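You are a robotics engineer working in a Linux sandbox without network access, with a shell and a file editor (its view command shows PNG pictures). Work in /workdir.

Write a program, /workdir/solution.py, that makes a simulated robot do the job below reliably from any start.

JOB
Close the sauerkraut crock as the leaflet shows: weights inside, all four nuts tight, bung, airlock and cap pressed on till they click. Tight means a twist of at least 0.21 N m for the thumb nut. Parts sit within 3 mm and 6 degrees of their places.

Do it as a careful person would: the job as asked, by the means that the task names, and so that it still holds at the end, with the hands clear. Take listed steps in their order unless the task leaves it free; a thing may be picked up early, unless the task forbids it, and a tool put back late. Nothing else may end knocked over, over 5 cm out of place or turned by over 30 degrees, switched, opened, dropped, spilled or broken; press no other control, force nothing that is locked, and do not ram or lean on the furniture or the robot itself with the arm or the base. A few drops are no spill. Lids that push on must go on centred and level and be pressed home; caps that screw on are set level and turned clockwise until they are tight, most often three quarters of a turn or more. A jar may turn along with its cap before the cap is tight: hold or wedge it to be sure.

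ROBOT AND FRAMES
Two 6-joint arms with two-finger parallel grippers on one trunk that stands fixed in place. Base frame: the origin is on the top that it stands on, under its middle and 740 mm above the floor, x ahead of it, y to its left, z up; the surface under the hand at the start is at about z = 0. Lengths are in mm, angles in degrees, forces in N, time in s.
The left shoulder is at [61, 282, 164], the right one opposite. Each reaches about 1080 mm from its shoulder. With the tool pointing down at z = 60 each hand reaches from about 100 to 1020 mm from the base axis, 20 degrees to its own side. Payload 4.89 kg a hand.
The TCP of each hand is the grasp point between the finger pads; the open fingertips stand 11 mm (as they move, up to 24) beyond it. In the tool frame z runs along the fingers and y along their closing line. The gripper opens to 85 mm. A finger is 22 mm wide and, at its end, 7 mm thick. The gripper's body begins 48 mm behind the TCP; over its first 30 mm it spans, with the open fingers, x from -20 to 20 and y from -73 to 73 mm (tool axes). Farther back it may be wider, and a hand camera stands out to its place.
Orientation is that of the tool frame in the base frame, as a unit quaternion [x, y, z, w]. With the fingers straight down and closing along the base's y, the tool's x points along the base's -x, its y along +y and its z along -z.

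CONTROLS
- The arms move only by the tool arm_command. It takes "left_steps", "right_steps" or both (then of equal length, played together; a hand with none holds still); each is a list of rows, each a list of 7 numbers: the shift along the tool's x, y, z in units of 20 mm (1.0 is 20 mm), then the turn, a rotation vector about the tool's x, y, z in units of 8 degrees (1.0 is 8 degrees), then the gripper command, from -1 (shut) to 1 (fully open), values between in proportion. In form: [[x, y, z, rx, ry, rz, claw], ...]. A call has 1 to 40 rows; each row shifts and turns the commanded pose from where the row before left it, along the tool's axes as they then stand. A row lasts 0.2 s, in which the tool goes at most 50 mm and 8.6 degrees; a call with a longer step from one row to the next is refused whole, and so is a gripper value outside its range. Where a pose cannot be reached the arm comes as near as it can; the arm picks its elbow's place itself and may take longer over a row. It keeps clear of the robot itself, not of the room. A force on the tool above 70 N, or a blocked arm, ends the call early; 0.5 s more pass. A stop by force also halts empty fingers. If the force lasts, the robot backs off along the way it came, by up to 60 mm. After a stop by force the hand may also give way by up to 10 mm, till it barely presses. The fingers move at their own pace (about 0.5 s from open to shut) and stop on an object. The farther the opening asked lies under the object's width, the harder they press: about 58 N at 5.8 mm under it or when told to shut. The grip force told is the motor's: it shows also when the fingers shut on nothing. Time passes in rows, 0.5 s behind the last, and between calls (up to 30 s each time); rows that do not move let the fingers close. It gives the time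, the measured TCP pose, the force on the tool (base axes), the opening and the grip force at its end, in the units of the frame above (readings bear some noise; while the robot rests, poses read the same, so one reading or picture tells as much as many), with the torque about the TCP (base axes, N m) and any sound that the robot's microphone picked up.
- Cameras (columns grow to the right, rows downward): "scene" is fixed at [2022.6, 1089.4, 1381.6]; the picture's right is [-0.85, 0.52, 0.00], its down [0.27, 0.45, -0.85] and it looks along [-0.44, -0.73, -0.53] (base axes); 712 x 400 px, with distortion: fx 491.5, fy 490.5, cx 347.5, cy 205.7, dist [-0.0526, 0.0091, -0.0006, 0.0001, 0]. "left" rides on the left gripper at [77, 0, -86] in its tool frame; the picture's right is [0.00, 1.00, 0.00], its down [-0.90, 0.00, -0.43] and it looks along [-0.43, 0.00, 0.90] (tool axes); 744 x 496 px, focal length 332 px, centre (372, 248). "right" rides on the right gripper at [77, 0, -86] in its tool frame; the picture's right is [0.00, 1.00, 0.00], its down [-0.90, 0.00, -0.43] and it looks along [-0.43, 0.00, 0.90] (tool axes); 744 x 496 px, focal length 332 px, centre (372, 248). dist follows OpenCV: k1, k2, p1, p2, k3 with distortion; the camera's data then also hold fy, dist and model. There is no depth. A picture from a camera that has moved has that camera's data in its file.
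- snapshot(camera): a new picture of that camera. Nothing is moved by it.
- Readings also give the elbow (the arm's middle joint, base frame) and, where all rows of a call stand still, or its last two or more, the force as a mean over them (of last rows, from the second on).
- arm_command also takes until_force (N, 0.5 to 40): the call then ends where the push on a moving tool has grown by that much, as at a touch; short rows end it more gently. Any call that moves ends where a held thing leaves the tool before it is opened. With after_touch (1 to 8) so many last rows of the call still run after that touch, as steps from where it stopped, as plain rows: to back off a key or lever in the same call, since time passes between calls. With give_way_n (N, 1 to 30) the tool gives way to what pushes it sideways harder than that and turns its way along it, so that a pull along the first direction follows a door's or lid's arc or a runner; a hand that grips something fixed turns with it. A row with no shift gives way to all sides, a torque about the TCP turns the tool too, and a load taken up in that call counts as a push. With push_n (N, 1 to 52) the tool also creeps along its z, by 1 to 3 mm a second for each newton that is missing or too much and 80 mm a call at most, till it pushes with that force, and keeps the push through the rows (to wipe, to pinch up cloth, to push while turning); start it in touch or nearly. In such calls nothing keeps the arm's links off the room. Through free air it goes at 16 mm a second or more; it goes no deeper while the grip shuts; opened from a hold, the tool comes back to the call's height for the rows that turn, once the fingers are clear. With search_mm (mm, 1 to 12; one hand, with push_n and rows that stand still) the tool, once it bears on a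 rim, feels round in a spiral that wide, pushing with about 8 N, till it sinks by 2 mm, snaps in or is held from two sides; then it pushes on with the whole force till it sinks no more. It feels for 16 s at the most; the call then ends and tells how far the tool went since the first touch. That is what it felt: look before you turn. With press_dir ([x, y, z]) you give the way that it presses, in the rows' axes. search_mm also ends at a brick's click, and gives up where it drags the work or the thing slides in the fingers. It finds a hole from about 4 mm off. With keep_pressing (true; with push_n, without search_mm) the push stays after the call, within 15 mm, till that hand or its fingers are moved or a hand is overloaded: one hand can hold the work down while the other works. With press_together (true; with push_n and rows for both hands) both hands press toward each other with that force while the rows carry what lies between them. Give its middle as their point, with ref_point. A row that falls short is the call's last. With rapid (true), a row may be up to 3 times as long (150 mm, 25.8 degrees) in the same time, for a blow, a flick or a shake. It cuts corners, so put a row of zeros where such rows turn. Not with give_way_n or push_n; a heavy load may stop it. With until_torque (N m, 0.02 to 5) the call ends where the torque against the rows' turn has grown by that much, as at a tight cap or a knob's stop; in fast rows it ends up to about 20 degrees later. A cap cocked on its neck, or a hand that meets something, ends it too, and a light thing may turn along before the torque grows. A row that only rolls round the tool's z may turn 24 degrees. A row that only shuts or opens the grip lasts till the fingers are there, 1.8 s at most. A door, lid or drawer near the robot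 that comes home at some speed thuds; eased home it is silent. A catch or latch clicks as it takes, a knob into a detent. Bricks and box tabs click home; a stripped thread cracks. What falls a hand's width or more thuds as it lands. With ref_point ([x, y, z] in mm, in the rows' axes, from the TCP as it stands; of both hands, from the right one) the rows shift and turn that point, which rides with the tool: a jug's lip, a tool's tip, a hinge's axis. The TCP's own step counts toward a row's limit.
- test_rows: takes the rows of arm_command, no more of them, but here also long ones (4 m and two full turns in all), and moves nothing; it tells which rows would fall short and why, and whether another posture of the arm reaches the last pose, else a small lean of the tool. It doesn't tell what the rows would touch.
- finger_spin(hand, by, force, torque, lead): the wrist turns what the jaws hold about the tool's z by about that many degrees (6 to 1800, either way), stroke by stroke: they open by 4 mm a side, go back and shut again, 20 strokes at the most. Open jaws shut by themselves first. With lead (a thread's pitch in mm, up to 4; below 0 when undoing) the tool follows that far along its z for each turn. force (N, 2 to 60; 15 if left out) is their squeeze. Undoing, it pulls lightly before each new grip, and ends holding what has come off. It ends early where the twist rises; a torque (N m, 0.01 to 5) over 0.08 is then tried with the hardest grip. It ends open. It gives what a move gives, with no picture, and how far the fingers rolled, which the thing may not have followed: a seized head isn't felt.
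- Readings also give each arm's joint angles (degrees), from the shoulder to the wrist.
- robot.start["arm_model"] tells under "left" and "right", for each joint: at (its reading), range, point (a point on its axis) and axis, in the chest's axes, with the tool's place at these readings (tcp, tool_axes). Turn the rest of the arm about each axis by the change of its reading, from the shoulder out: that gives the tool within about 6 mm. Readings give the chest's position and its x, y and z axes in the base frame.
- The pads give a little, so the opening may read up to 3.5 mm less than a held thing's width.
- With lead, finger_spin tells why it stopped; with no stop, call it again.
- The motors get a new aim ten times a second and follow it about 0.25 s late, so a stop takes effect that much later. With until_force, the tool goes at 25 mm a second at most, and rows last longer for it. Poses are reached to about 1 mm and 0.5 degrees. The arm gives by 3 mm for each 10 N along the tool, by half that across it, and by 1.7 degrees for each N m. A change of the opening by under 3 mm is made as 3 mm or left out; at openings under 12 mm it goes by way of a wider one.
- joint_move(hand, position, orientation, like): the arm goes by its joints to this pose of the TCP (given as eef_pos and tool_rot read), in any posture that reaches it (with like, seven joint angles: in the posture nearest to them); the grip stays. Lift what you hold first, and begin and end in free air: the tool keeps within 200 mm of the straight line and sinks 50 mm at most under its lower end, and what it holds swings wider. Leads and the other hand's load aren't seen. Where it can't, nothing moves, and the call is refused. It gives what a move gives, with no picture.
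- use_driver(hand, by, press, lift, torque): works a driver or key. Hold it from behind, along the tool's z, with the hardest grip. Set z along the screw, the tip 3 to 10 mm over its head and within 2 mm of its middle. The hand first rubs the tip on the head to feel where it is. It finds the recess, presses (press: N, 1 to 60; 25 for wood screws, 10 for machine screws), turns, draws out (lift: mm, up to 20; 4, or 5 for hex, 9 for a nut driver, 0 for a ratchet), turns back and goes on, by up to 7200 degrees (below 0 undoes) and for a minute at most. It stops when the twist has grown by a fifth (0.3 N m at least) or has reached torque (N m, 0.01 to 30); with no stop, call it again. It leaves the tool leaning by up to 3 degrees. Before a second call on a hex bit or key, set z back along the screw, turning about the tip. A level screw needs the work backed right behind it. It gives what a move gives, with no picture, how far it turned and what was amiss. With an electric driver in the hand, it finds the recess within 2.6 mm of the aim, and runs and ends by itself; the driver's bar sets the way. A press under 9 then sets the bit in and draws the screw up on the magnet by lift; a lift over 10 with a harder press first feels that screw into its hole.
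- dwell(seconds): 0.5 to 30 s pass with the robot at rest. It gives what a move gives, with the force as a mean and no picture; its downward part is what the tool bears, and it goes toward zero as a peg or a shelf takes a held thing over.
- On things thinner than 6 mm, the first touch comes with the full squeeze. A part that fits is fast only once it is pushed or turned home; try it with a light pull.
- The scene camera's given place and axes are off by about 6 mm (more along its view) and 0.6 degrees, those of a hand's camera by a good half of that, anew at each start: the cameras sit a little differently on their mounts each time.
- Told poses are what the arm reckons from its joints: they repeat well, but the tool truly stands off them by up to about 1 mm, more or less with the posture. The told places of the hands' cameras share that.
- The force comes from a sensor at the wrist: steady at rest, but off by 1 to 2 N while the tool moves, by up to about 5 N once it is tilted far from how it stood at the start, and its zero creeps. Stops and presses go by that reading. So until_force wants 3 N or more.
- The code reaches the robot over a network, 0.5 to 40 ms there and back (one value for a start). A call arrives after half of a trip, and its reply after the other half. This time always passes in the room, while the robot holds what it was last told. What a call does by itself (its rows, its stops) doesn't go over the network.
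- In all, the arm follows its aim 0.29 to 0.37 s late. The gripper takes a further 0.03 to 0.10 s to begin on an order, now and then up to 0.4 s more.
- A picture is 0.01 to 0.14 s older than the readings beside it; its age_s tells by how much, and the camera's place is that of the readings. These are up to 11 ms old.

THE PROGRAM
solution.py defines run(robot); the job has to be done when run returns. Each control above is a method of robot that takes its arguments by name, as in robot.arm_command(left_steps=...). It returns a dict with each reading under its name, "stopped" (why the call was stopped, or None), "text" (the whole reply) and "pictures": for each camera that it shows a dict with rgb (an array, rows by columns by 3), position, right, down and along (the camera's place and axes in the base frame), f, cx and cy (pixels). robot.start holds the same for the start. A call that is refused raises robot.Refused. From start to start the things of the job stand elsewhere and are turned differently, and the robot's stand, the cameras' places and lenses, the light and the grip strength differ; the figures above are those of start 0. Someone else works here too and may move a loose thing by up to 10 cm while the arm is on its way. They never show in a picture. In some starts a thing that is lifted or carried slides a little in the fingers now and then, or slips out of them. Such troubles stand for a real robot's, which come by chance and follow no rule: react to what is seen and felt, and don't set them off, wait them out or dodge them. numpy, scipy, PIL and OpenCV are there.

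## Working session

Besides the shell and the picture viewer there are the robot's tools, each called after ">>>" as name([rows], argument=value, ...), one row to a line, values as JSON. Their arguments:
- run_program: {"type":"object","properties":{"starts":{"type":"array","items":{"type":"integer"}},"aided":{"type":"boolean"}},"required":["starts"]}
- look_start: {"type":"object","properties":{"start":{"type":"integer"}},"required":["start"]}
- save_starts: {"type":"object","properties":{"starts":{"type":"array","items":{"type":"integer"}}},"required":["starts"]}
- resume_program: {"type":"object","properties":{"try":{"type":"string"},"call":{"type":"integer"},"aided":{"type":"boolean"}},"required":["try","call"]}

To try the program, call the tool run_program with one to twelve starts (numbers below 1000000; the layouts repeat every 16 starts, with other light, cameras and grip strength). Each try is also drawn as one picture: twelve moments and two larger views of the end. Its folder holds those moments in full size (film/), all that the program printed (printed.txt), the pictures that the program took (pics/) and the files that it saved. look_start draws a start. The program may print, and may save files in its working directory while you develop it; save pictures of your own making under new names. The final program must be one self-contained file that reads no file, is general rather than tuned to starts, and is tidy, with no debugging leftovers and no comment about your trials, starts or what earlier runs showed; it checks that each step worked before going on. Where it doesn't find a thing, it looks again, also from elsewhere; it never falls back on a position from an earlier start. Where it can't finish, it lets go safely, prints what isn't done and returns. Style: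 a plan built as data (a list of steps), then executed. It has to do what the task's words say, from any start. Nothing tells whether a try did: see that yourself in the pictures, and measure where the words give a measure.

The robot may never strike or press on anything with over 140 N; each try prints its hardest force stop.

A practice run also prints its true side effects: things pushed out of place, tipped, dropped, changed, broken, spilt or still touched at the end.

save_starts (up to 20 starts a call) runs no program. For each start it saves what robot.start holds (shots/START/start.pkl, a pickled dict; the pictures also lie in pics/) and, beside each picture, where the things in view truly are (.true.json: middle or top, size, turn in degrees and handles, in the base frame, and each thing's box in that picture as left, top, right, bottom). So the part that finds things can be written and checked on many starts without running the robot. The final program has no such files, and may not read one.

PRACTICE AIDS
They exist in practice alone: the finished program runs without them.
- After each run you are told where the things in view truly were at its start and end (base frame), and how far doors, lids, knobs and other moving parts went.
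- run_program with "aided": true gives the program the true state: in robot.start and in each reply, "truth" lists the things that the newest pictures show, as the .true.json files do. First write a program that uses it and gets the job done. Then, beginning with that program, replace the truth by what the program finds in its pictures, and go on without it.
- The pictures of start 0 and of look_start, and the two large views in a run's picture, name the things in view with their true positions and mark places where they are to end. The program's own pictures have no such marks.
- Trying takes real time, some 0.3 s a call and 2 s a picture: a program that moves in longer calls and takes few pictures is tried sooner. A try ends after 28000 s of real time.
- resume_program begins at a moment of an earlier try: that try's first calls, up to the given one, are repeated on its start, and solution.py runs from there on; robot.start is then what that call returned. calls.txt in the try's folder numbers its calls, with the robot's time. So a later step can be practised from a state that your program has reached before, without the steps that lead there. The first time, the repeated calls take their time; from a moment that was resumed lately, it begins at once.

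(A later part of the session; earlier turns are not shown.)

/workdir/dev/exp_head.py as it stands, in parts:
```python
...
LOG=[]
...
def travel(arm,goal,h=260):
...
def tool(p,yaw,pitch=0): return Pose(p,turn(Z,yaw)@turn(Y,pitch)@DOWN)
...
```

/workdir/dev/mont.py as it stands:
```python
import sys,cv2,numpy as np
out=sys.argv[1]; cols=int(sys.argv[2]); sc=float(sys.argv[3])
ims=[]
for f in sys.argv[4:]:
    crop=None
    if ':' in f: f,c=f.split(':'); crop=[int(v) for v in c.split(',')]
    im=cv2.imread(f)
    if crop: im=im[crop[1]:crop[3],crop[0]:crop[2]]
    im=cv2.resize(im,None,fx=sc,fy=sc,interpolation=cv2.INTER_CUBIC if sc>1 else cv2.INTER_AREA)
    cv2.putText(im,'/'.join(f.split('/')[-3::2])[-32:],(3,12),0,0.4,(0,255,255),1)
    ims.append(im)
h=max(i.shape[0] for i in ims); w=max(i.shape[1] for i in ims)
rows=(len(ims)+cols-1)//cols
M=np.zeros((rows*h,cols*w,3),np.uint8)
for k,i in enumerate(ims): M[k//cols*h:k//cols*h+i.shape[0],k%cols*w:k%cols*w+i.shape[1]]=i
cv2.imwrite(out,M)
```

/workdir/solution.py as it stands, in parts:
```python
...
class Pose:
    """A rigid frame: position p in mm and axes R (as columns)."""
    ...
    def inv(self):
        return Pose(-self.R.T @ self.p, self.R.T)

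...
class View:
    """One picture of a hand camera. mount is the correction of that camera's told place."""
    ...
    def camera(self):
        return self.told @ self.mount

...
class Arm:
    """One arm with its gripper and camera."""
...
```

View /tmp/m1.png

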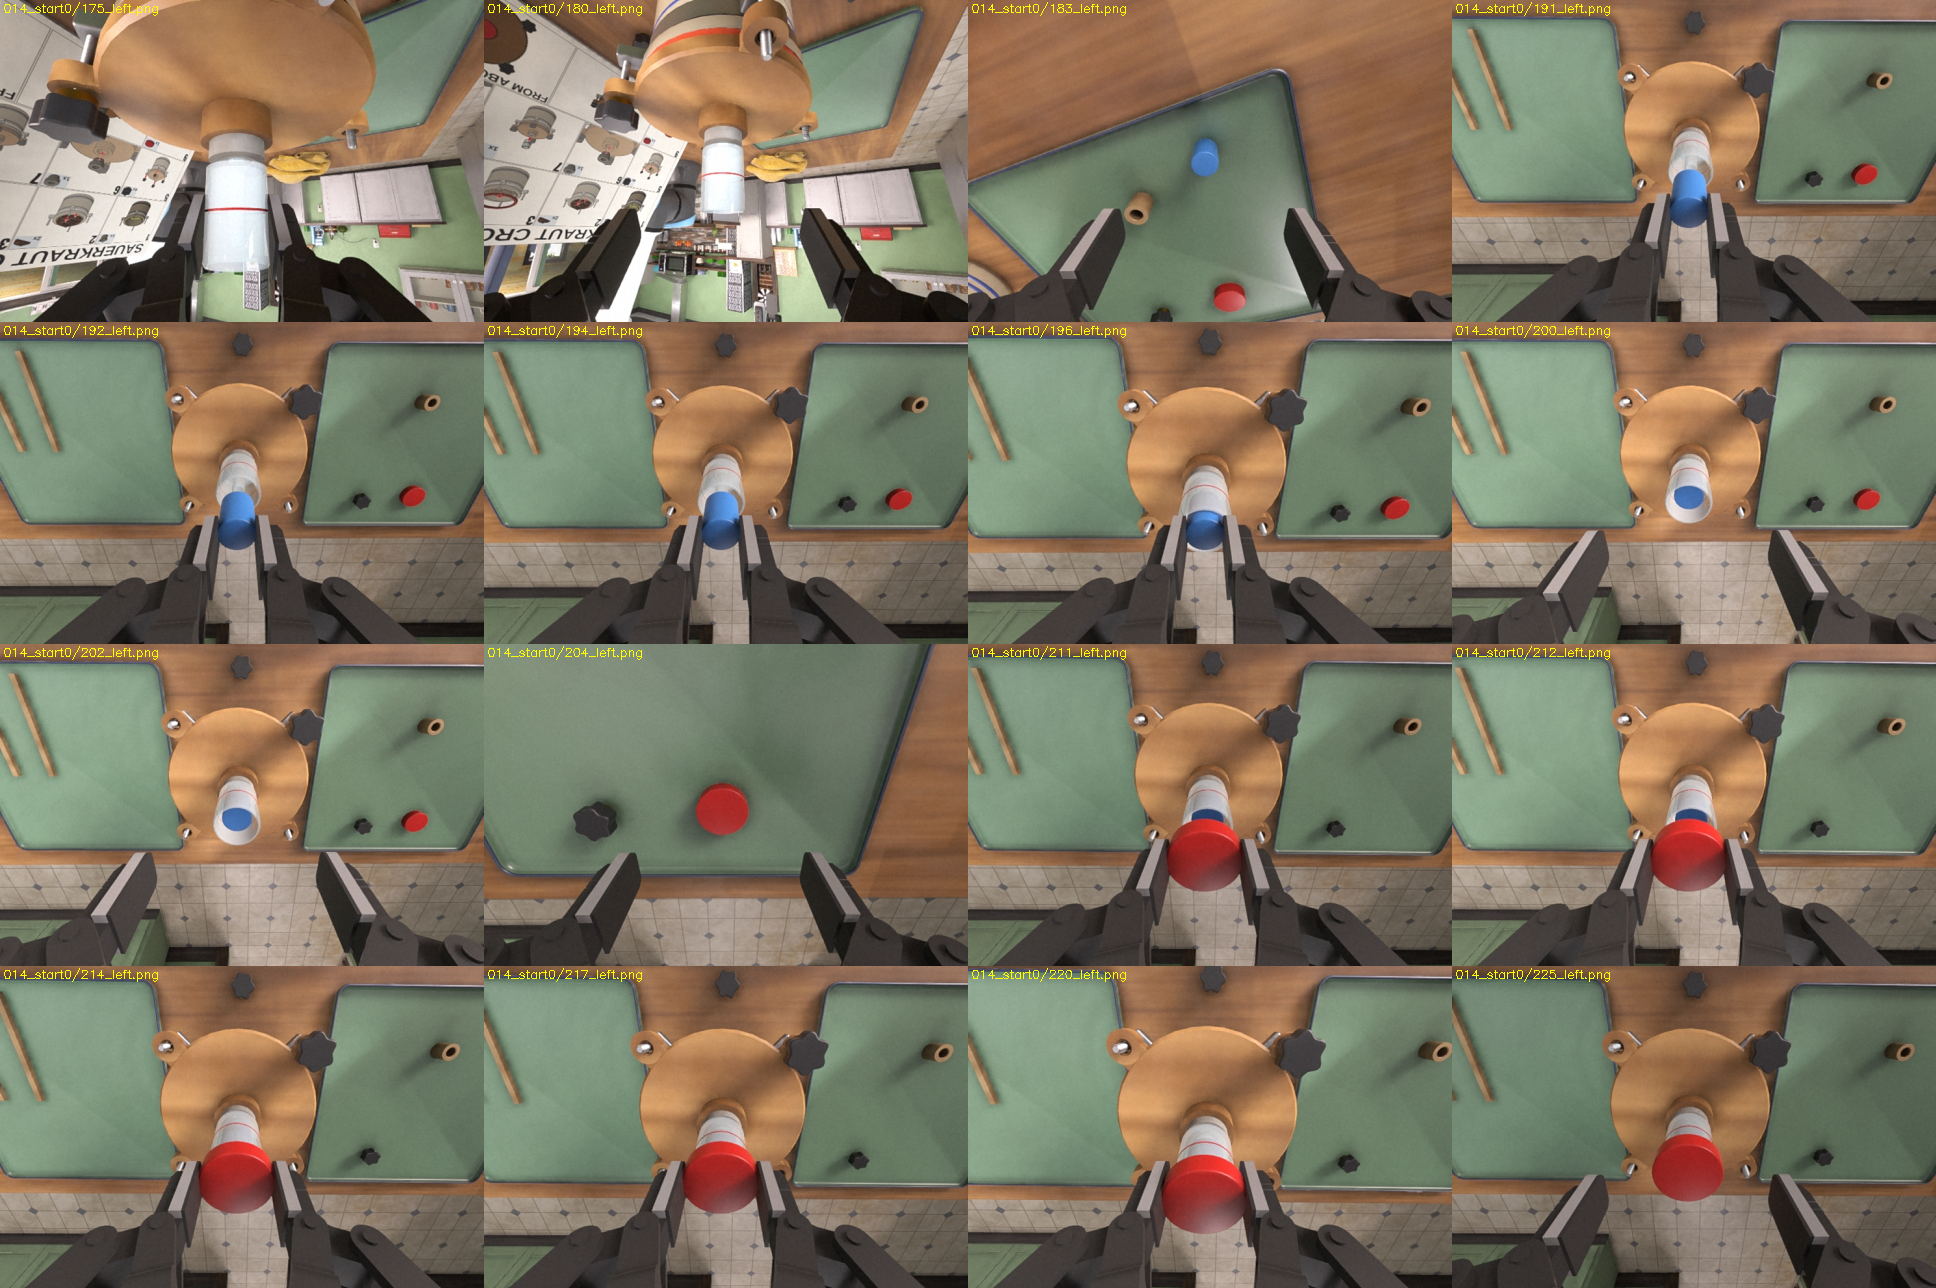

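```bash
cd /workdir && ls runs/ && ls runs/004_start0/pics runs/005*/pics 2>/dev/null | grep png | tr '\n' ' ' ; ls pics | head -40; for s in 0 1 2 3 4 5 6 7 8 9 10 11 12 13 14 15; do python3 - <<EOF
import json,pickle,glob
T={}
for f in glob.glob('shots/$s/pics/*.true.json'):
    for t in json.load(open(f))['things']: T[(t['name'],tuple(t['centre']))]=t
s=pickle.load(open('shots/$s/start.pkl','rb'))
print($s,[ (t['name'][-7:],t['centre'][:2],t['yaw']) for t in T.values() if 'leaflet' in t['name'] or 'kraut' in t['name']], s['left_eef_pos'],s['right_eef_pos'],len(T))
EOF
done
```

```text
002_start1
003_start0
004_start0
006_start0
006_start2
007_start0
008_start0
009_start0
010_start0
011_start0
012_start0
013_start0
014_start0
000_left.png 000_right.png 000_scene.png 005_left.png 007_left.png 009_left.png 011_left.png 014_left.png 018_left.png 020_left.png 022_left.png 024_left.png 027_left.png 029_left.png 033_right.png 035_right.png 039_right.png 041_right.png 043_right.png 046_right.png 0 [('t crock', [522.0, 48.0], 89.0), ('leaflet', [201.0, 46.0], 96.0)] [376.4, 289.1, 359.8] [556.5, -68.7, 311.3] 16
1 [('t crock', [600.0, 63.0], 62.0), ('leaflet', [200.0, -53.0], 102.0)] [550.2, 323.6, 377.6] [465.8, -92.2, 392.2] 16
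2 [('t crock', [510.0, 16.0], 9.0), ('leaflet', [208.0, -69.0], 99.0)] [527.3, 321.8, 347.6] [467.8, -82.0, 345.3] 16
3 [('t crock', [533.0, -10.0], 95.0)] [507.8, 238.0, 356.9] [580.3, -209.1, 324.3] 15
4 [('t crock', [511.0, -37.0], -2.0), ('leaflet', [194.0, -66.0], 101.0)] [529.8, 184.5, 290.5] [520.0, -211.0, 291.1] 16
5 [('t crock', [439.0, 87.0], 2.0), ('leaflet', [182.0, 44.0], 90.0)] [385.2, 277.5, 378.5] [550.6, -108.2, 286.8] 16
6 [('t crock', [521.0, 0.0], 87.0), ('leaflet', [184.0, 22.0], 87.0)] [514.7, 223.1, 319.4] [510.5, -232.3, 336.8] 16
7 [('t crock', [565.0, 174.0], 91.0), ('leaflet', [182.0, 40.0], 83.0)] [304.5, 364.3, 337.5] [473.3, -37.6, 369.9] 16
8 [('t crock', [525.0, -43.0], 79.0)] [515.5, 221.0, 367.0] [530.0, -184.9, 393.9] 15
9 [('t crock', [422.0, 87.0], 94.0), ('leaflet', [201.0, 101.0], 96.0)] [389.5, 270.7, 390.5] [467.4, -86.8, 366.7] 16
10 [('t crock', [446.0, -52.0], -168.0), ('leaflet', [214.0, -18.0], 94.0)] [516.0, 219.8, 328.3] [542.5, -145.3, 371.1] 16
11 [('t crock', [561.0, 119.0], 27.0)] [451.6, 332.9, 392.3] [553.2, -92.1, 307.0] 15
12 [('t crock', [567.0, 60.0], 30.0), ('leaflet', [171.0, 55.0], 87.0)] [476.2, 296.2, 323.3] [558.7, -49.5, 288.7] 16
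13 [('t crock', [496.0, 33.0], 93.0), ('leaflet', [203.0, 7.0], 85.0)] [522.4, 324.0, 377.1] [545.0, -132.5, 298.7] 16
14 [('t crock', [515.0, -35.0], -110.0), ('leaflet', [188.0, 14.0], 81.0)] [518.1, 312.3, 391.4] [461.4, -113.1, 391.1] 15
15 [('t crock', [471.0, -36.0], 61.0), ('leaflet', [204.0, 45.0], 87.0)] [533.4, 173.8, 358.3] [518.5, -214.8, 337.2] 16
```

```bash
cd /workdir && python3 dev/mont.py /tmp/m1.png 4 0.65 $(for s in 0 1 2 3 4 5 6 7; do echo shots/$s/pics/000_right.png shots/$s/pics/000_left.png; done)
```

```text
(no output)
```

View /tmp/m1.png

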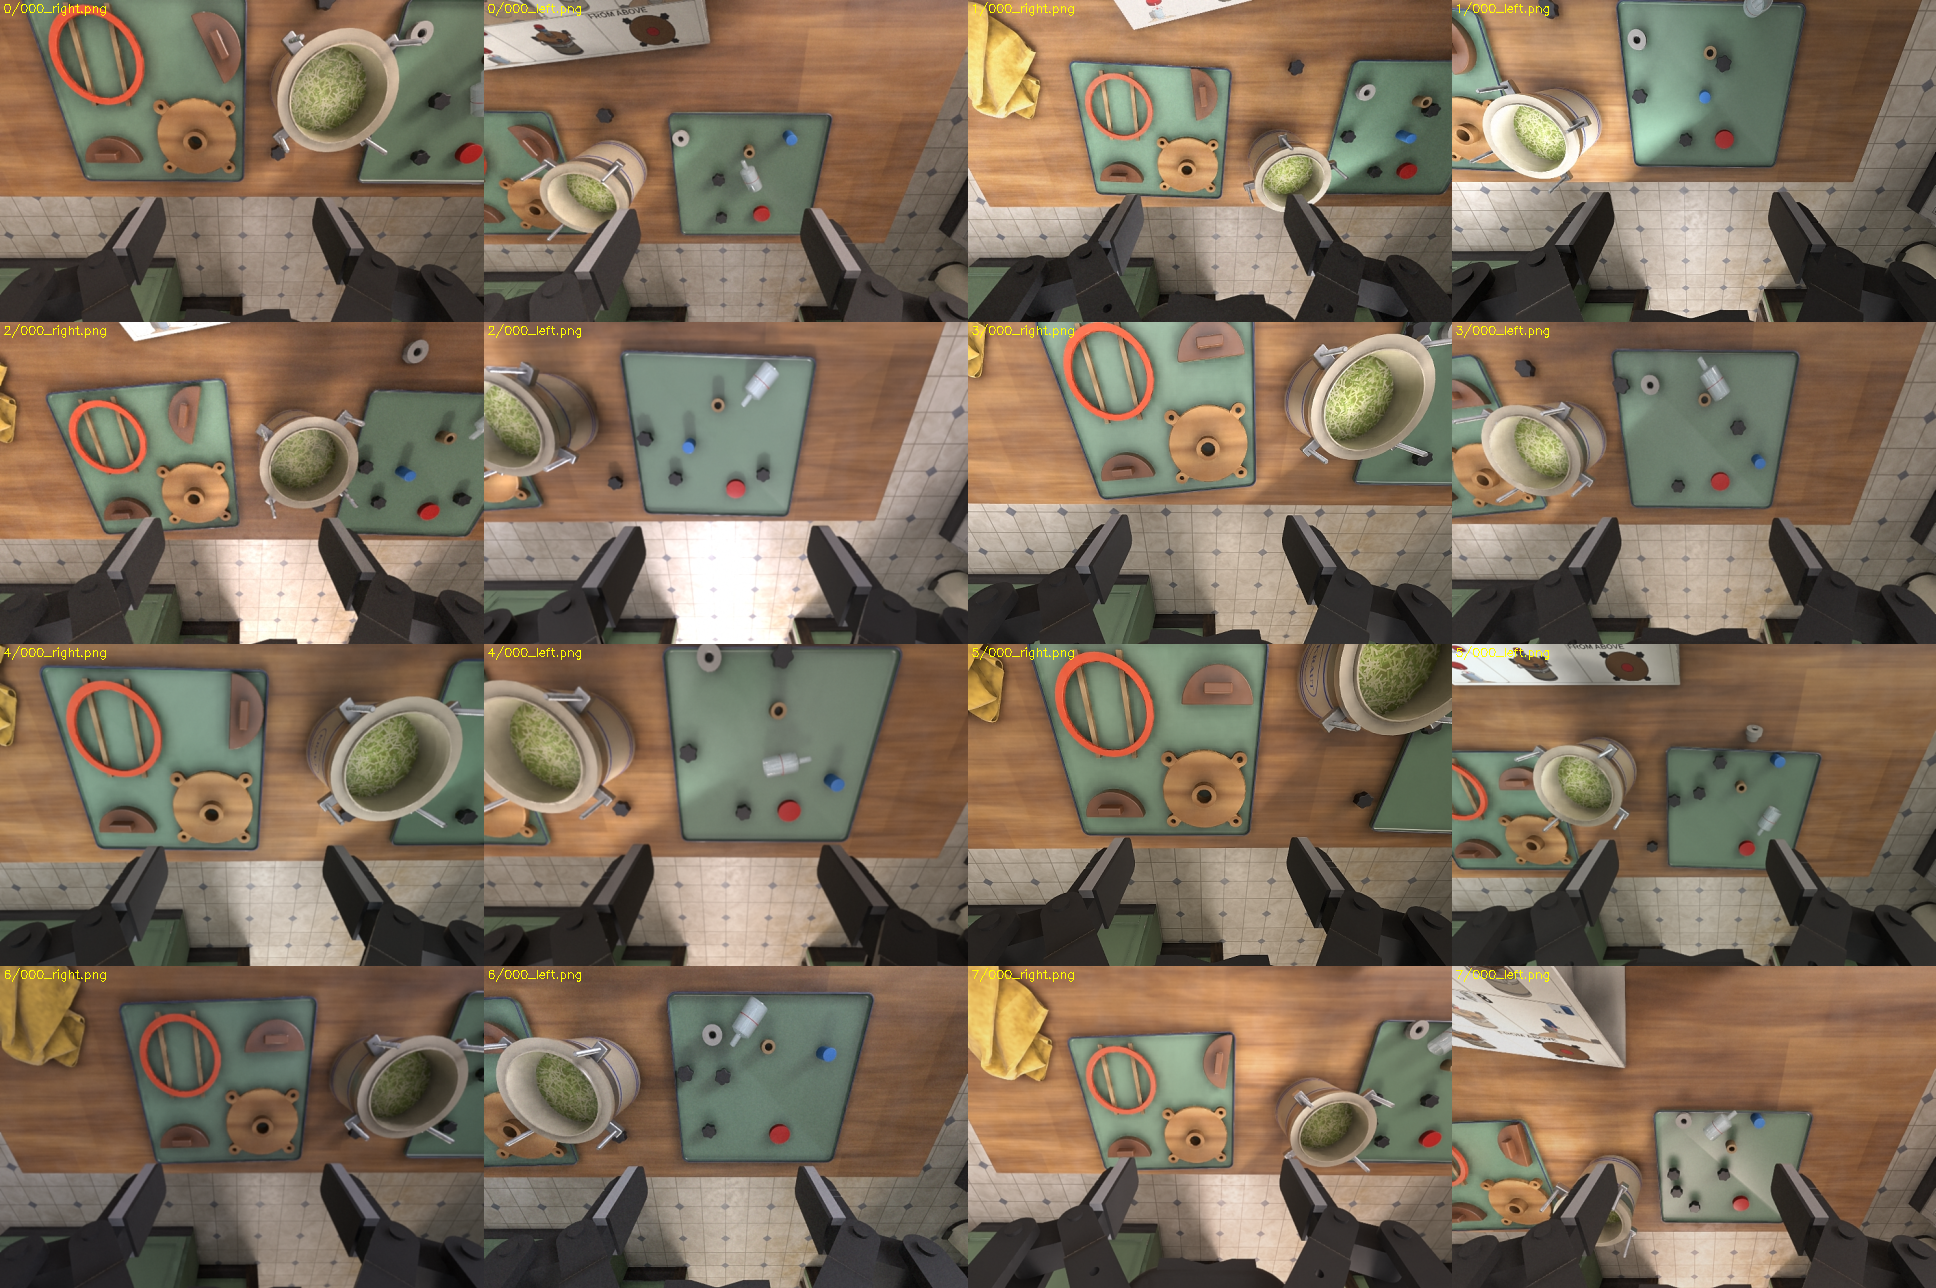

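```bash
cd /workdir && cat > dev/exp6.py <<'EOF'
import time
def run(robot):
    T0=time.time()
    A={s:Arm(robot,s) for s in ('left','right')}
    TR={}
    def snap(a,tag):
        r=robot.snapshot(camera=a.side)
        for t in r['truth']: TR[(t['name'],tuple(t['centre']))]=t
        p=r['pictures'][a.side]; v=View(p,Pose(),None,a.width); a.pose=v.tool=v.told@a.camera.inv()
        LOG.append((tag,a.side,v.rgb,v.told.p,v.told.R,v.mount.p,v.mount.R,v.tool.p,v.tool.R,v.width))
    for t in robot.start['truth']: TR[(t['name'],tuple(t['centre']))]=t
    for s,sg in (('left',1),('right',-1)):
        a=A[s]; travel(a,tool((420,sg*220,400),0,45),400); snap(a,'leaflet')
        travel(a,tool((500,sg*290,410),0,12),400); snap(a,'survey')
        travel(a,tool((360,sg*290,450),0,0),400)
    c=[t for t in TR.values() if 'kraut' in t['name']][0]['centre']
    for s,sg in (('left',1),('right',-1)):
        a=A[s]
        for yaw,z in ((0,330),(-sg*90,260),(-sg*170,290)):
            travel(a,tool((*c[:2],z),yaw)); snap(a,'cal')
        for x,y in ((470,280),(610,280)) if s=='left' else ():
            travel(a,tool((x,y,215),-90 if x>500 else 0),215); snap(a,'near')
        travel(a,tool((360,sg*290,450),0,0),300)
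    pickle.dump((LOG,list(TR.values())),open('log.pkl','wb'))
    print(time.time()-T0)
EOF
cat src/[1-5]*.py dev/exp_head.py dev/exp6.py > solution.py
```

```text
(no output)
```

>>> run_program(starts=[16,17,18,19,20,21,22,23], aided=true)

```text
start 16: the program ran to its end; ended at 51 s after 28 calls; force stops 0; side effects: none; picture: runs/015_start16/film.png
truly, at the start (base frame, mm): kraut crock middle [522.0, 48.0, 81.0], turned 89.0 degrees; stoneware weight middle [460.0, -96.0, 22.0], turned 26.0 degrees; stoneware weight middle [639.0, -316.0, 22.0], turned 90.0 degrees; crock gasket middle [482.0, -297.0, 16.0], turned 90.0 degrees; crock lid middle [618.0, -151.0, 19.0], turned 90.0 degrees; airlock float middle [446.0, 423.0, 20.0], turned -143.0 degrees; thumb nut middle [654.0, 282.0, 14.0], turned -9.0 degrees; thumb nut middle [401.0, 55.0, 10.0], turned 144.0 degrees; thumb nut middle [646.0, 4.0, 10.0], turned -59.0 degrees; thumb nut middle [546.0, 276.0, 14.0], turned -44.0 degrees; rubber bung middle [445.0, 202.0, 16.0], turned 22.0 degrees; airlock cup middle [531.0, 345.0, 21.0], turned -153.0 degrees; airlock cap middle [647.0, 381.0, 10.0], turned 90.0 degrees; lid tray middle [552.0, -225.0, 6.0], turned 90.0 degrees; airlock tray middle [557.0, 341.0, 13.0], turned 90.0 degrees; crock leaflet middle [201.0, 46.0, 133.0], turned 96.0 degrees
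truly, at the end (base frame, mm): kraut crock middle [522.0, 48.0, 81.0], turned 89.0 degrees; stoneware weight middle [460.0, -96.0, 22.0], turned 26.0 degrees; stoneware weight middle [639.0, -316.0, 22.0], turned 90.0 degrees; crock gasket middle [482.0, -297.0, 16.0], turned 90.0 degrees; crock lid middle [618.0, -151.0, 19.0], turned 90.0 degrees; airlock float middle [446.0, 423.0, 20.0], turned -143.0 degrees; thumb nut middle [654.0, 282.0, 14.0], turned -9.0 degrees; thumb nut middle [401.0, 55.0, 10.0], turned 144.0 degrees; thumb nut middle [646.0, 4.0, 10.0], turned -59.0 degrees; thumb nut middle [546.0, 276.0, 14.0], turned -44.0 degrees; rubber bung middle [445.0, 202.0, 16.0], turned 22.0 degrees; airlock cup middle [531.0, 345.0, 21.0], turned -153.0 degrees; airlock cap middle [647.0, 381.0, 10.0], turned 90.0 degrees
45.9657416343689

start 17: the program ran to its end; ended at 52 s after 28 calls; force stops 0; side effects: none; picture: runs/015_start17/film.png
truly, at the start (base frame, mm): kraut crock middle [600.0, 63.0, 81.0], turned 62.0 degrees; stoneware weight middle [455.0, -104.0, 22.0], turned 5.0 degrees; stoneware weight middle [640.0, -315.0, 22.0], turned 87.0 degrees; crock gasket middle [484.0, -290.0, 16.0], turned 87.0 degrees; crock lid middle [626.0, -150.0, 19.0], turned 87.0 degrees; airlock float middle [548.0, 349.0, 20.0], turned -5.0 degrees; thumb nut middle [404.0, 79.0, 10.0], turned -10.0 degrees; thumb nut middle [640.0, 310.0, 14.0], turned 107.0 degrees; thumb nut middle [549.0, 220.0, 14.0], turned -23.0 degrees; thumb nut middle [489.0, 383.0, 14.0], turned 50.0 degrees; rubber bung middle [451.0, 227.0, 16.0], turned -135.0 degrees; airlock cup middle [400.0, 425.0, 42.0], turned -106.0 degrees; airlock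 cap middle [641.0, 395.0, 10.0], turned 90.0 degrees; airlock tray middle [551.0, 356.0, 13.0], turned 90.0 degrees; crock leaflet middle [200.0, -53.0, 133.0], turned 102.0 degrees; lid tray middle [557.0, -221.0, 6.0], turned 87.0 degrees
truly, at the end (base frame, mm): kraut crock middle [600.0, 63.0, 81.0], turned 62.0 degrees; stoneware weight middle [455.0, -104.0, 22.0], turned 5.0 degrees; stoneware weight middle [640.0, -315.0, 22.0], turned 87.0 degrees; crock gasket middle [484.0, -290.0, 16.0], turned 87.0 degrees; crock lid middle [626.0, -150.0, 19.0], turned 87.0 degrees; airlock float middle [548.0, 349.0, 20.0], turned -5.0 degrees; thumb nut middle [404.0, 79.0, 10.0], turned -10.0 degrees; thumb nut middle [640.0, 310.0, 14.0], turned 107.0 degrees; thumb nut middle [549.0, 220.0, 14.0], turned -23.0 degrees; thumb nut middle [489.0, 383.0, 14.0], turned 50.0 degrees; rubber bung middle [451.0, 227.0, 16.0], turned -135.0 degrees; airlock cup middle [400.0, 425.0, 42.0], turned -106.0 degrees; airlock cap middle [641.0, 395.0, 10.0], turned 90.0 degrees
45.340216398239136

start 18: the program ran to its end; ended at 52 s after 28 calls; force stops 0; side effects: none; picture: runs/015_start18/film.png
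truly, at the start (base frame, mm): kraut crock middle [510.0, 16.0, 81.0], turned 9.0 degrees; stoneware weight middle [450.0, -192.0, 22.0], turned 166.0 degrees; stoneware weight middle [657.0, -347.0, 22.0], turned 94.0 degrees; crock gasket middle [498.0, -341.0, 16.0], turned 94.0 degrees; crock lid middle [622.0, -184.0, 19.0], turned 94.0 degrees; airlock float middle [567.0, 252.0, 20.0], turned 121.0 degrees; thumb nut middle [649.0, 89.0, 10.0], turned 102.0 degrees; thumb nut middle [638.0, 218.0, 14.0], turned -174.0 degrees; thumb nut middle [555.0, 169.0, 14.0], turned -163.0 degrees; thumb nut middle [630.0, 398.0, 14.0], turned 3.0 degrees; rubber bung middle [353.0, 200.0, 12.0], turned -51.0 degrees; airlock cup middle [466.0, 376.0, 21.0], turned -37.0 degrees; airlock cap middle [665.0, 343.0, 10.0], turned 88.0 degrees; lid tray middle [563.0, -264.0, 6.0], turned 94.0 degrees; crock leaflet middle [208.0, -69.0, 133.0], turned 99.0 degrees; airlock tray middle [574.0, 306.0, 13.0], turned 88.0 degrees
truly, at the end (base frame, mm): kraut crock middle [510.0, 16.0, 81.0], turned 9.0 degrees; stoneware weight middle [450.0, -192.0, 22.0], turned 166.0 degrees; stoneware weight middle [657.0, -347.0, 22.0], turned 94.0 degrees; crock gasket middle [498.0, -341.0, 16.0], turned 94.0 degrees; crock lid middle [622.0, -184.0, 19.0], turned 94.0 degrees; airlock float middle [567.0, 252.0, 20.0], turned 121.0 degrees; thumb nut middle [649.0, 89.0, 10.0], turned 102.0 degrees; thumb nut middle [638.0, 218.0, 14.0], turned -174.0 degrees; thumb nut middle [555.0, 169.0, 14.0], turned -163.0 degrees; thumb nut middle [630.0, 398.0, 14.0], turned 3.0 degrees; rubber bung middle [353.0, 200.0, 12.0], turned -51.0 degrees; airlock cup middle [466.0, 376.0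, 21.0], turned -37.0 degrees; airlock cap middle [665.0, 343.0, 10.0], turned 88.0 degrees
45.79933547973633

start 19: the program ran to its end; ended at 50 s after 28 calls; force stops 0; side effects: none; picture: runs/015_start19/film.png
truly, at the start (base frame, mm): kraut crock middle [533.0, -10.0, 81.0], turned 95.0 degrees; stoneware weight middle [452.0, -209.0, 22.0], turned 96.0 degrees; stoneware weight middle [662.0, -372.0, 22.0], turned 96.0 degrees; crock gasket middle [503.0, -371.0, 16.0], turned 96.0 degrees; crock lid middle [621.0, -210.0, 19.0], turned 96.0 degrees; airlock float middle [583.0, 369.0, 20.0], turned -72.0 degrees; thumb nut middle [439.0, 105.0, 14.0], turned -167.0 degrees; thumb nut middle [642.0, 201.0, 14.0], turned 146.0 degrees; thumb nut middle [515.0, 322.0, 14.0], turned -88.0 degrees; rubber bung middle [438.0, 159.0, 16.0], turned 160.0 degrees; airlock cup middle [427.0, 267.0, 21.0], turned -135.0 degrees; airlock cap middle [633.0, 294.0, 10.0], turned 90.0 degrees; lid tray middle [565.0, -292.0, 6.0], turned 96.0 degrees; airlock tray middle [543.0, 255.0, 13.0], turned 90.0 degrees
truly, at the end (base frame, mm): kraut crock middle [533.0, -10.0, 81.0], turned 95.0 degrees; stoneware weight middle [452.0, -209.0, 22.0], turned 96.0 degrees; stoneware weight middle [662.0, -372.0, 22.0], turned 96.0 degrees; crock gasket middle [503.0, -371.0, 16.0], turned 96.0 degrees; crock lid middle [621.0, -210.0, 19.0], turned 96.0 degrees; airlock float middle [583.0, 369.0, 20.0], turned -72.0 degrees; thumb nut middle [439.0, 105.0, 14.0], turned -167.0 degrees; thumb nut middle [412.0, -63.0, 10.0], turned -146.0 degrees; thumb nut middle [642.0, 201.0, 14.0], turned 146.0 degrees; thumb nut middle [515.0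, 322.0, 14.0], turned -88.0 degrees; rubber bung middle [438.0, 159.0, 16.0], turned 160.0 degrees; airlock cup middle [427.0, 267.0, 21.0], turned -135.0 degrees; airlock cap middle [633.0, 294.0, 10.0], turned 90.0 degrees
45.29997134208679

start 20: the program ran to its end; ended at 49 s after 28 calls; force stops 0; side effects: none; picture: runs/015_start20/film.png
truly, at the start (base frame, mm): kraut crock middle [511.0, -37.0, 81.0], turned -2.0 degrees; stoneware weight middle [461.0, -204.0, 22.0], turned -4.0 degrees; stoneware weight middle [644.0, -432.0, 22.0], turned 89.0 degrees; crock gasket middle [487.0, -410.0, 16.0], turned 89.0 degrees; crock lid middle [625.0, -266.0, 19.0], turned 89.0 degrees; airlock float middle [581.0, 361.0, 20.0], turned -114.0 degrees; thumb nut middle [635.0, -13.0, 10.0], turned 18.0 degrees; thumb nut middle [640.0, 210.0, 14.0], turned 107.0 degrees; thumb nut middle [533.0, 118.0, 14.0], turned -6.0 degrees; thumb nut middle [403.0, 254.0, 15.0], turned 141.0 degrees; rubber bung middle [405.0, 156.0, 16.0], turned -39.0 degrees; airlock cup middle [549.0, 278.0, 21.0], turned 106.0 degrees; airlock cap middle [640.0, 295.0, 10.0], turned 90.0 degrees; airlock tray middle [550.0, 255.0, 13.0], turned 90.0 degrees; lid tray middle [558.0, -340.0, 6.0], turned 89.0 degrees; crock leaflet middle [194.0, -66.0, 133.0], turned 101.0 degrees
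truly, at the end (base frame, mm): kraut crock middle [511.0, -37.0, 81.0], turned -2.0 degrees; stoneware weight middle [461.0, -204.0, 22.0], turned -4.0 degrees; stoneware weight middle [644.0, -432.0, 22.0], turned 89.0 degrees; crock gasket middle [487.0, -410.0, 16.0], turned 89.0 degrees; crock lid middle [625.0, -266.0, 19.0], turned 89.0 degrees; airlock float middle [581.0, 361.0, 20.0], turned -114.0 degrees; thumb nut middle [635.0, -13.0, 10.0], turned 18.0 degrees; thumb nut middle [640.0, 210.0, 14.0], turned 107.0 degrees; thumb nut middle [533.0, 118.0, 14.0], turned -6.0 degrees; thumb nut middle [403.0, 254.0, 15.0], turned 141.0 degrees; rubber bung middle [405.0, 156.0, 16.0], turned -39.0 degrees; airlock cup middle [549.0, 278.0, 21.0], turned 106.0 degrees; airlock cap middle [640.0, 295.0, 10.0], turned 90.0 degrees
43.466795682907104

start 21: the program ran to its end; ended at 51 s after 28 calls; force stops 0; side effects: none; picture: runs/015_start21/film.png
truly, at the start (base frame, mm): kraut crock middle [439.0, 87.0, 81.0], turned 2.0 degrees; stoneware weight middle [457.0, -96.0, 22.0], turned 90.0 degrees; stoneware weight middle [646.0, -282.0, 22.0], turned 90.0 degrees; crock gasket middle [489.0, -263.0, 16.0], turned 90.0 degrees; crock lid middle [624.0, -117.0, 19.0], turned 90.0 degrees; airlock float middle [418.0, 454.0, 20.0], turned 117.0 degrees; thumb nut middle [641.0, 173.0, 10.0], turned 115.0 degrees; thumb nut middle [510.0, 235.0, 14.0], turned 117.0 degrees; thumb nut middle [493.0, 292.0, 14.0], turned -167.0 degrees; thumb nut middle [422.0, 335.0, 14.0], turned -24.0 degrees; rubber bung middle [366.0, 399.0, 14.0], turned 92.0 degrees; airlock cup middle [567.0, 453.0, 21.0], turned -49.0 degrees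; airlock cap middle [649.0, 417.0, 10.0], turned 88.0 degrees; airlock tray middle [557.0, 380.0, 13.0], turned 88.0 degrees; lid tray middle [559.0, -192.0, 6.0], turned 90.0 degrees; crock leaflet middle [182.0, 44.0, 133.0], turned 90.0 degrees
truly, at the end (base frame, mm): kraut crock middle [439.0, 87.0, 81.0], turned 2.0 degrees; stoneware weight middle [457.0, -96.0, 22.0], turned 90.0 degrees; stoneware weight middle [646.0, -282.0, 22.0], turned 90.0 degrees; crock gasket middle [489.0, -263.0, 16.0], turned 90.0 degrees; crock lid middle [624.0, -117.0, 19.0], turned 90.0 degrees; airlock float middle [418.0, 454.0, 20.0], turned 117.0 degrees; thumb nut middle [641.0, 173.0, 10.0], turned 115.0 degrees; thumb nut middle [510.0, 235.0, 14.0], turned 117.0 degrees; thumb nut middle [493.0, 292.0, 14.0], turned -167.0 degrees; thumb nut middle [422.0, 335.0, 14.0], turned -24.0 degrees; rubber bung middle [366.0, 399.0, 14.0], turned 92.0 degrees; airlock cup middle [567.0, 453.0, 21.0], turned -49.0 degrees; airlock cap middle [649.0, 417.0, 10.0], turned 88.0 degrees
44.949211835861206

start 22: the program ran to its end; ended at 52 s after 28 calls; force stops 0; side effects: none; picture: runs/015_start22/film.png
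truly, at the start (base frame, mm): kraut crock middle [521.0, 0.0, 81.0], turned 87.0 degrees; stoneware weight middle [454.0, -176.0, 22.0], turned 92.0 degrees; stoneware weight middle [650.0, -356.0, 22.0], turned 92.0 degrees; crock gasket middle [492.0, -342.0, 16.0], turned 92.0 degrees; crock lid middle [622.0, -191.0, 19.0], turned 92.0 degrees; airlock float middle [481.0, 397.0, 20.0], turned 43.0 degrees; thumb nut middle [642.0, 7.0, 10.0], turned -62.0 degrees; thumb nut middle [629.0, 193.0, 14.0], turned -45.0 degrees; thumb nut middle [515.0, 154.0, 14.0], turned 100.0 degrees; thumb nut middle [520.0, 221.0, 14.0], turned 52.0 degrees; rubber bung middle [451.0, 204.0, 16.0], turned 120.0 degrees; airlock cup middle [436.0, 257.0, 21.0], turned -23.0 degrees; airlock cap middle [639.0, 336.0, 10.0], turned 90.0 degrees; lid tray middle [560.0, -268.0, 6.0], turned 92.0 degrees; airlock tray middle [549.0, 297.0, 13.0], turned 90.0 degrees
truly, at the end (base frame, mm): kraut crock middle [521.0, 0.0, 81.0], turned 87.0 degrees; stoneware weight middle [454.0, -176.0, 22.0], turned 92.0 degrees; stoneware weight middle [650.0, -356.0, 22.0], turned 92.0 degrees; crock gasket middle [492.0, -342.0, 16.0], turned 92.0 degrees; crock lid middle [622.0, -191.0, 19.0], turned 92.0 degrees; airlock float middle [481.0, 397.0, 20.0], turned 43.0 degrees; thumb nut middle [642.0, 7.0, 10.0], turned -62.0 degrees; thumb nut middle [629.0, 193.0, 14.0], turned -45.0 degrees; thumb nut middle [515.0, 154.0, 14.0], turned 100.0 degrees; thumb nut middle [520.0, 221.0, 14.0], turned 52.0 degrees; rubber bung middle [451.0, 204.0, 16.0], turned 120.0 degrees; airlock cup middle [436.0, 257.0, 21.0], turned -23.0 degrees; airlock cap middle [639.0, 336.0, 10.0],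 turned 90.0 degrees
45.23646593093872

start 23: the program ran to its end; ended at 52 s after 28 calls; force stops 0; side effects: none; picture: runs/015_start23/film.png
truly, at the start (base frame, mm): kraut crock middle [565.0, 174.0, 81.0], turned 91.0 degrees; stoneware weight middle [465.0, -27.0, 22.0], turned 174.0 degrees; stoneware weight middle [665.0, -235.0, 22.0], turned 92.0 degrees; crock gasket middle [507.0, -223.0, 16.0], turned 92.0 degrees; crock lid middle [637.0, -71.0, 19.0], turned 92.0 degrees; airlock float middle [406.0, 494.0, 20.0], turned 25.0 degrees; thumb nut middle [596.0, 324.0, 14.0], turned -93.0 degrees; thumb nut middle [645.0, 367.0, 14.0], turned 17.0 degrees; thumb nut middle [543.0, 318.0, 14.0], turned -19.0 degrees; thumb nut middle [544.0, 434.0, 14.0], turned 19.0 degrees; rubber bung middle [405.0, 345.0, 16.0], turned -80.0 degrees; airlock cup middle [413.0, 422.0, 21.0], turned 132.0 degrees; airlock cap middle [641.0, 484.0, 10.0], turned 89.0 degrees; lid tray middle [575.0, -149.0, 6.0], turned 92.0 degrees; airlock tray middle [550.0, 445.0, 13.0], turned 89.0 degrees; crock leaflet middle [182.0, 40.0, 133.0], turned 83.0 degrees
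truly, at the end (base frame, mm): kraut crock middle [565.0, 174.0, 81.0], turned 91.0 degrees; stoneware weight middle [465.0, -27.0, 22.0], turned 174.0 degrees; stoneware weight middle [665.0, -235.0, 22.0], turned 92.0 degrees; crock gasket middle [507.0, -223.0, 16.0], turned 92.0 degrees; crock lid middle [637.0, -71.0, 19.0], turned 92.0 degrees; airlock float middle [406.0, 494.0, 20.0], turned 25.0 degrees; thumb nut middle [596.0, 324.0, 14.0], turned -93.0 degrees; thumb nut middle [645.0, 367.0, 14.0], turned 17.0 degrees; thumb nut middle [543.0, 318.0, 14.0], turned -19.0 degrees; thumb nut middle [544.0, 434.0, 14.0], turned 19.0 degrees; rubber bung middle [405.0, 345.0, 16.0], turned -80.0 degrees; airlock cup middle [413.0, 422.0, 21.0], turned 132.0 degrees; airlock cap middle [641.0, 484.0, 10.0], turned 89.0 degrees
45.28556036949158
```

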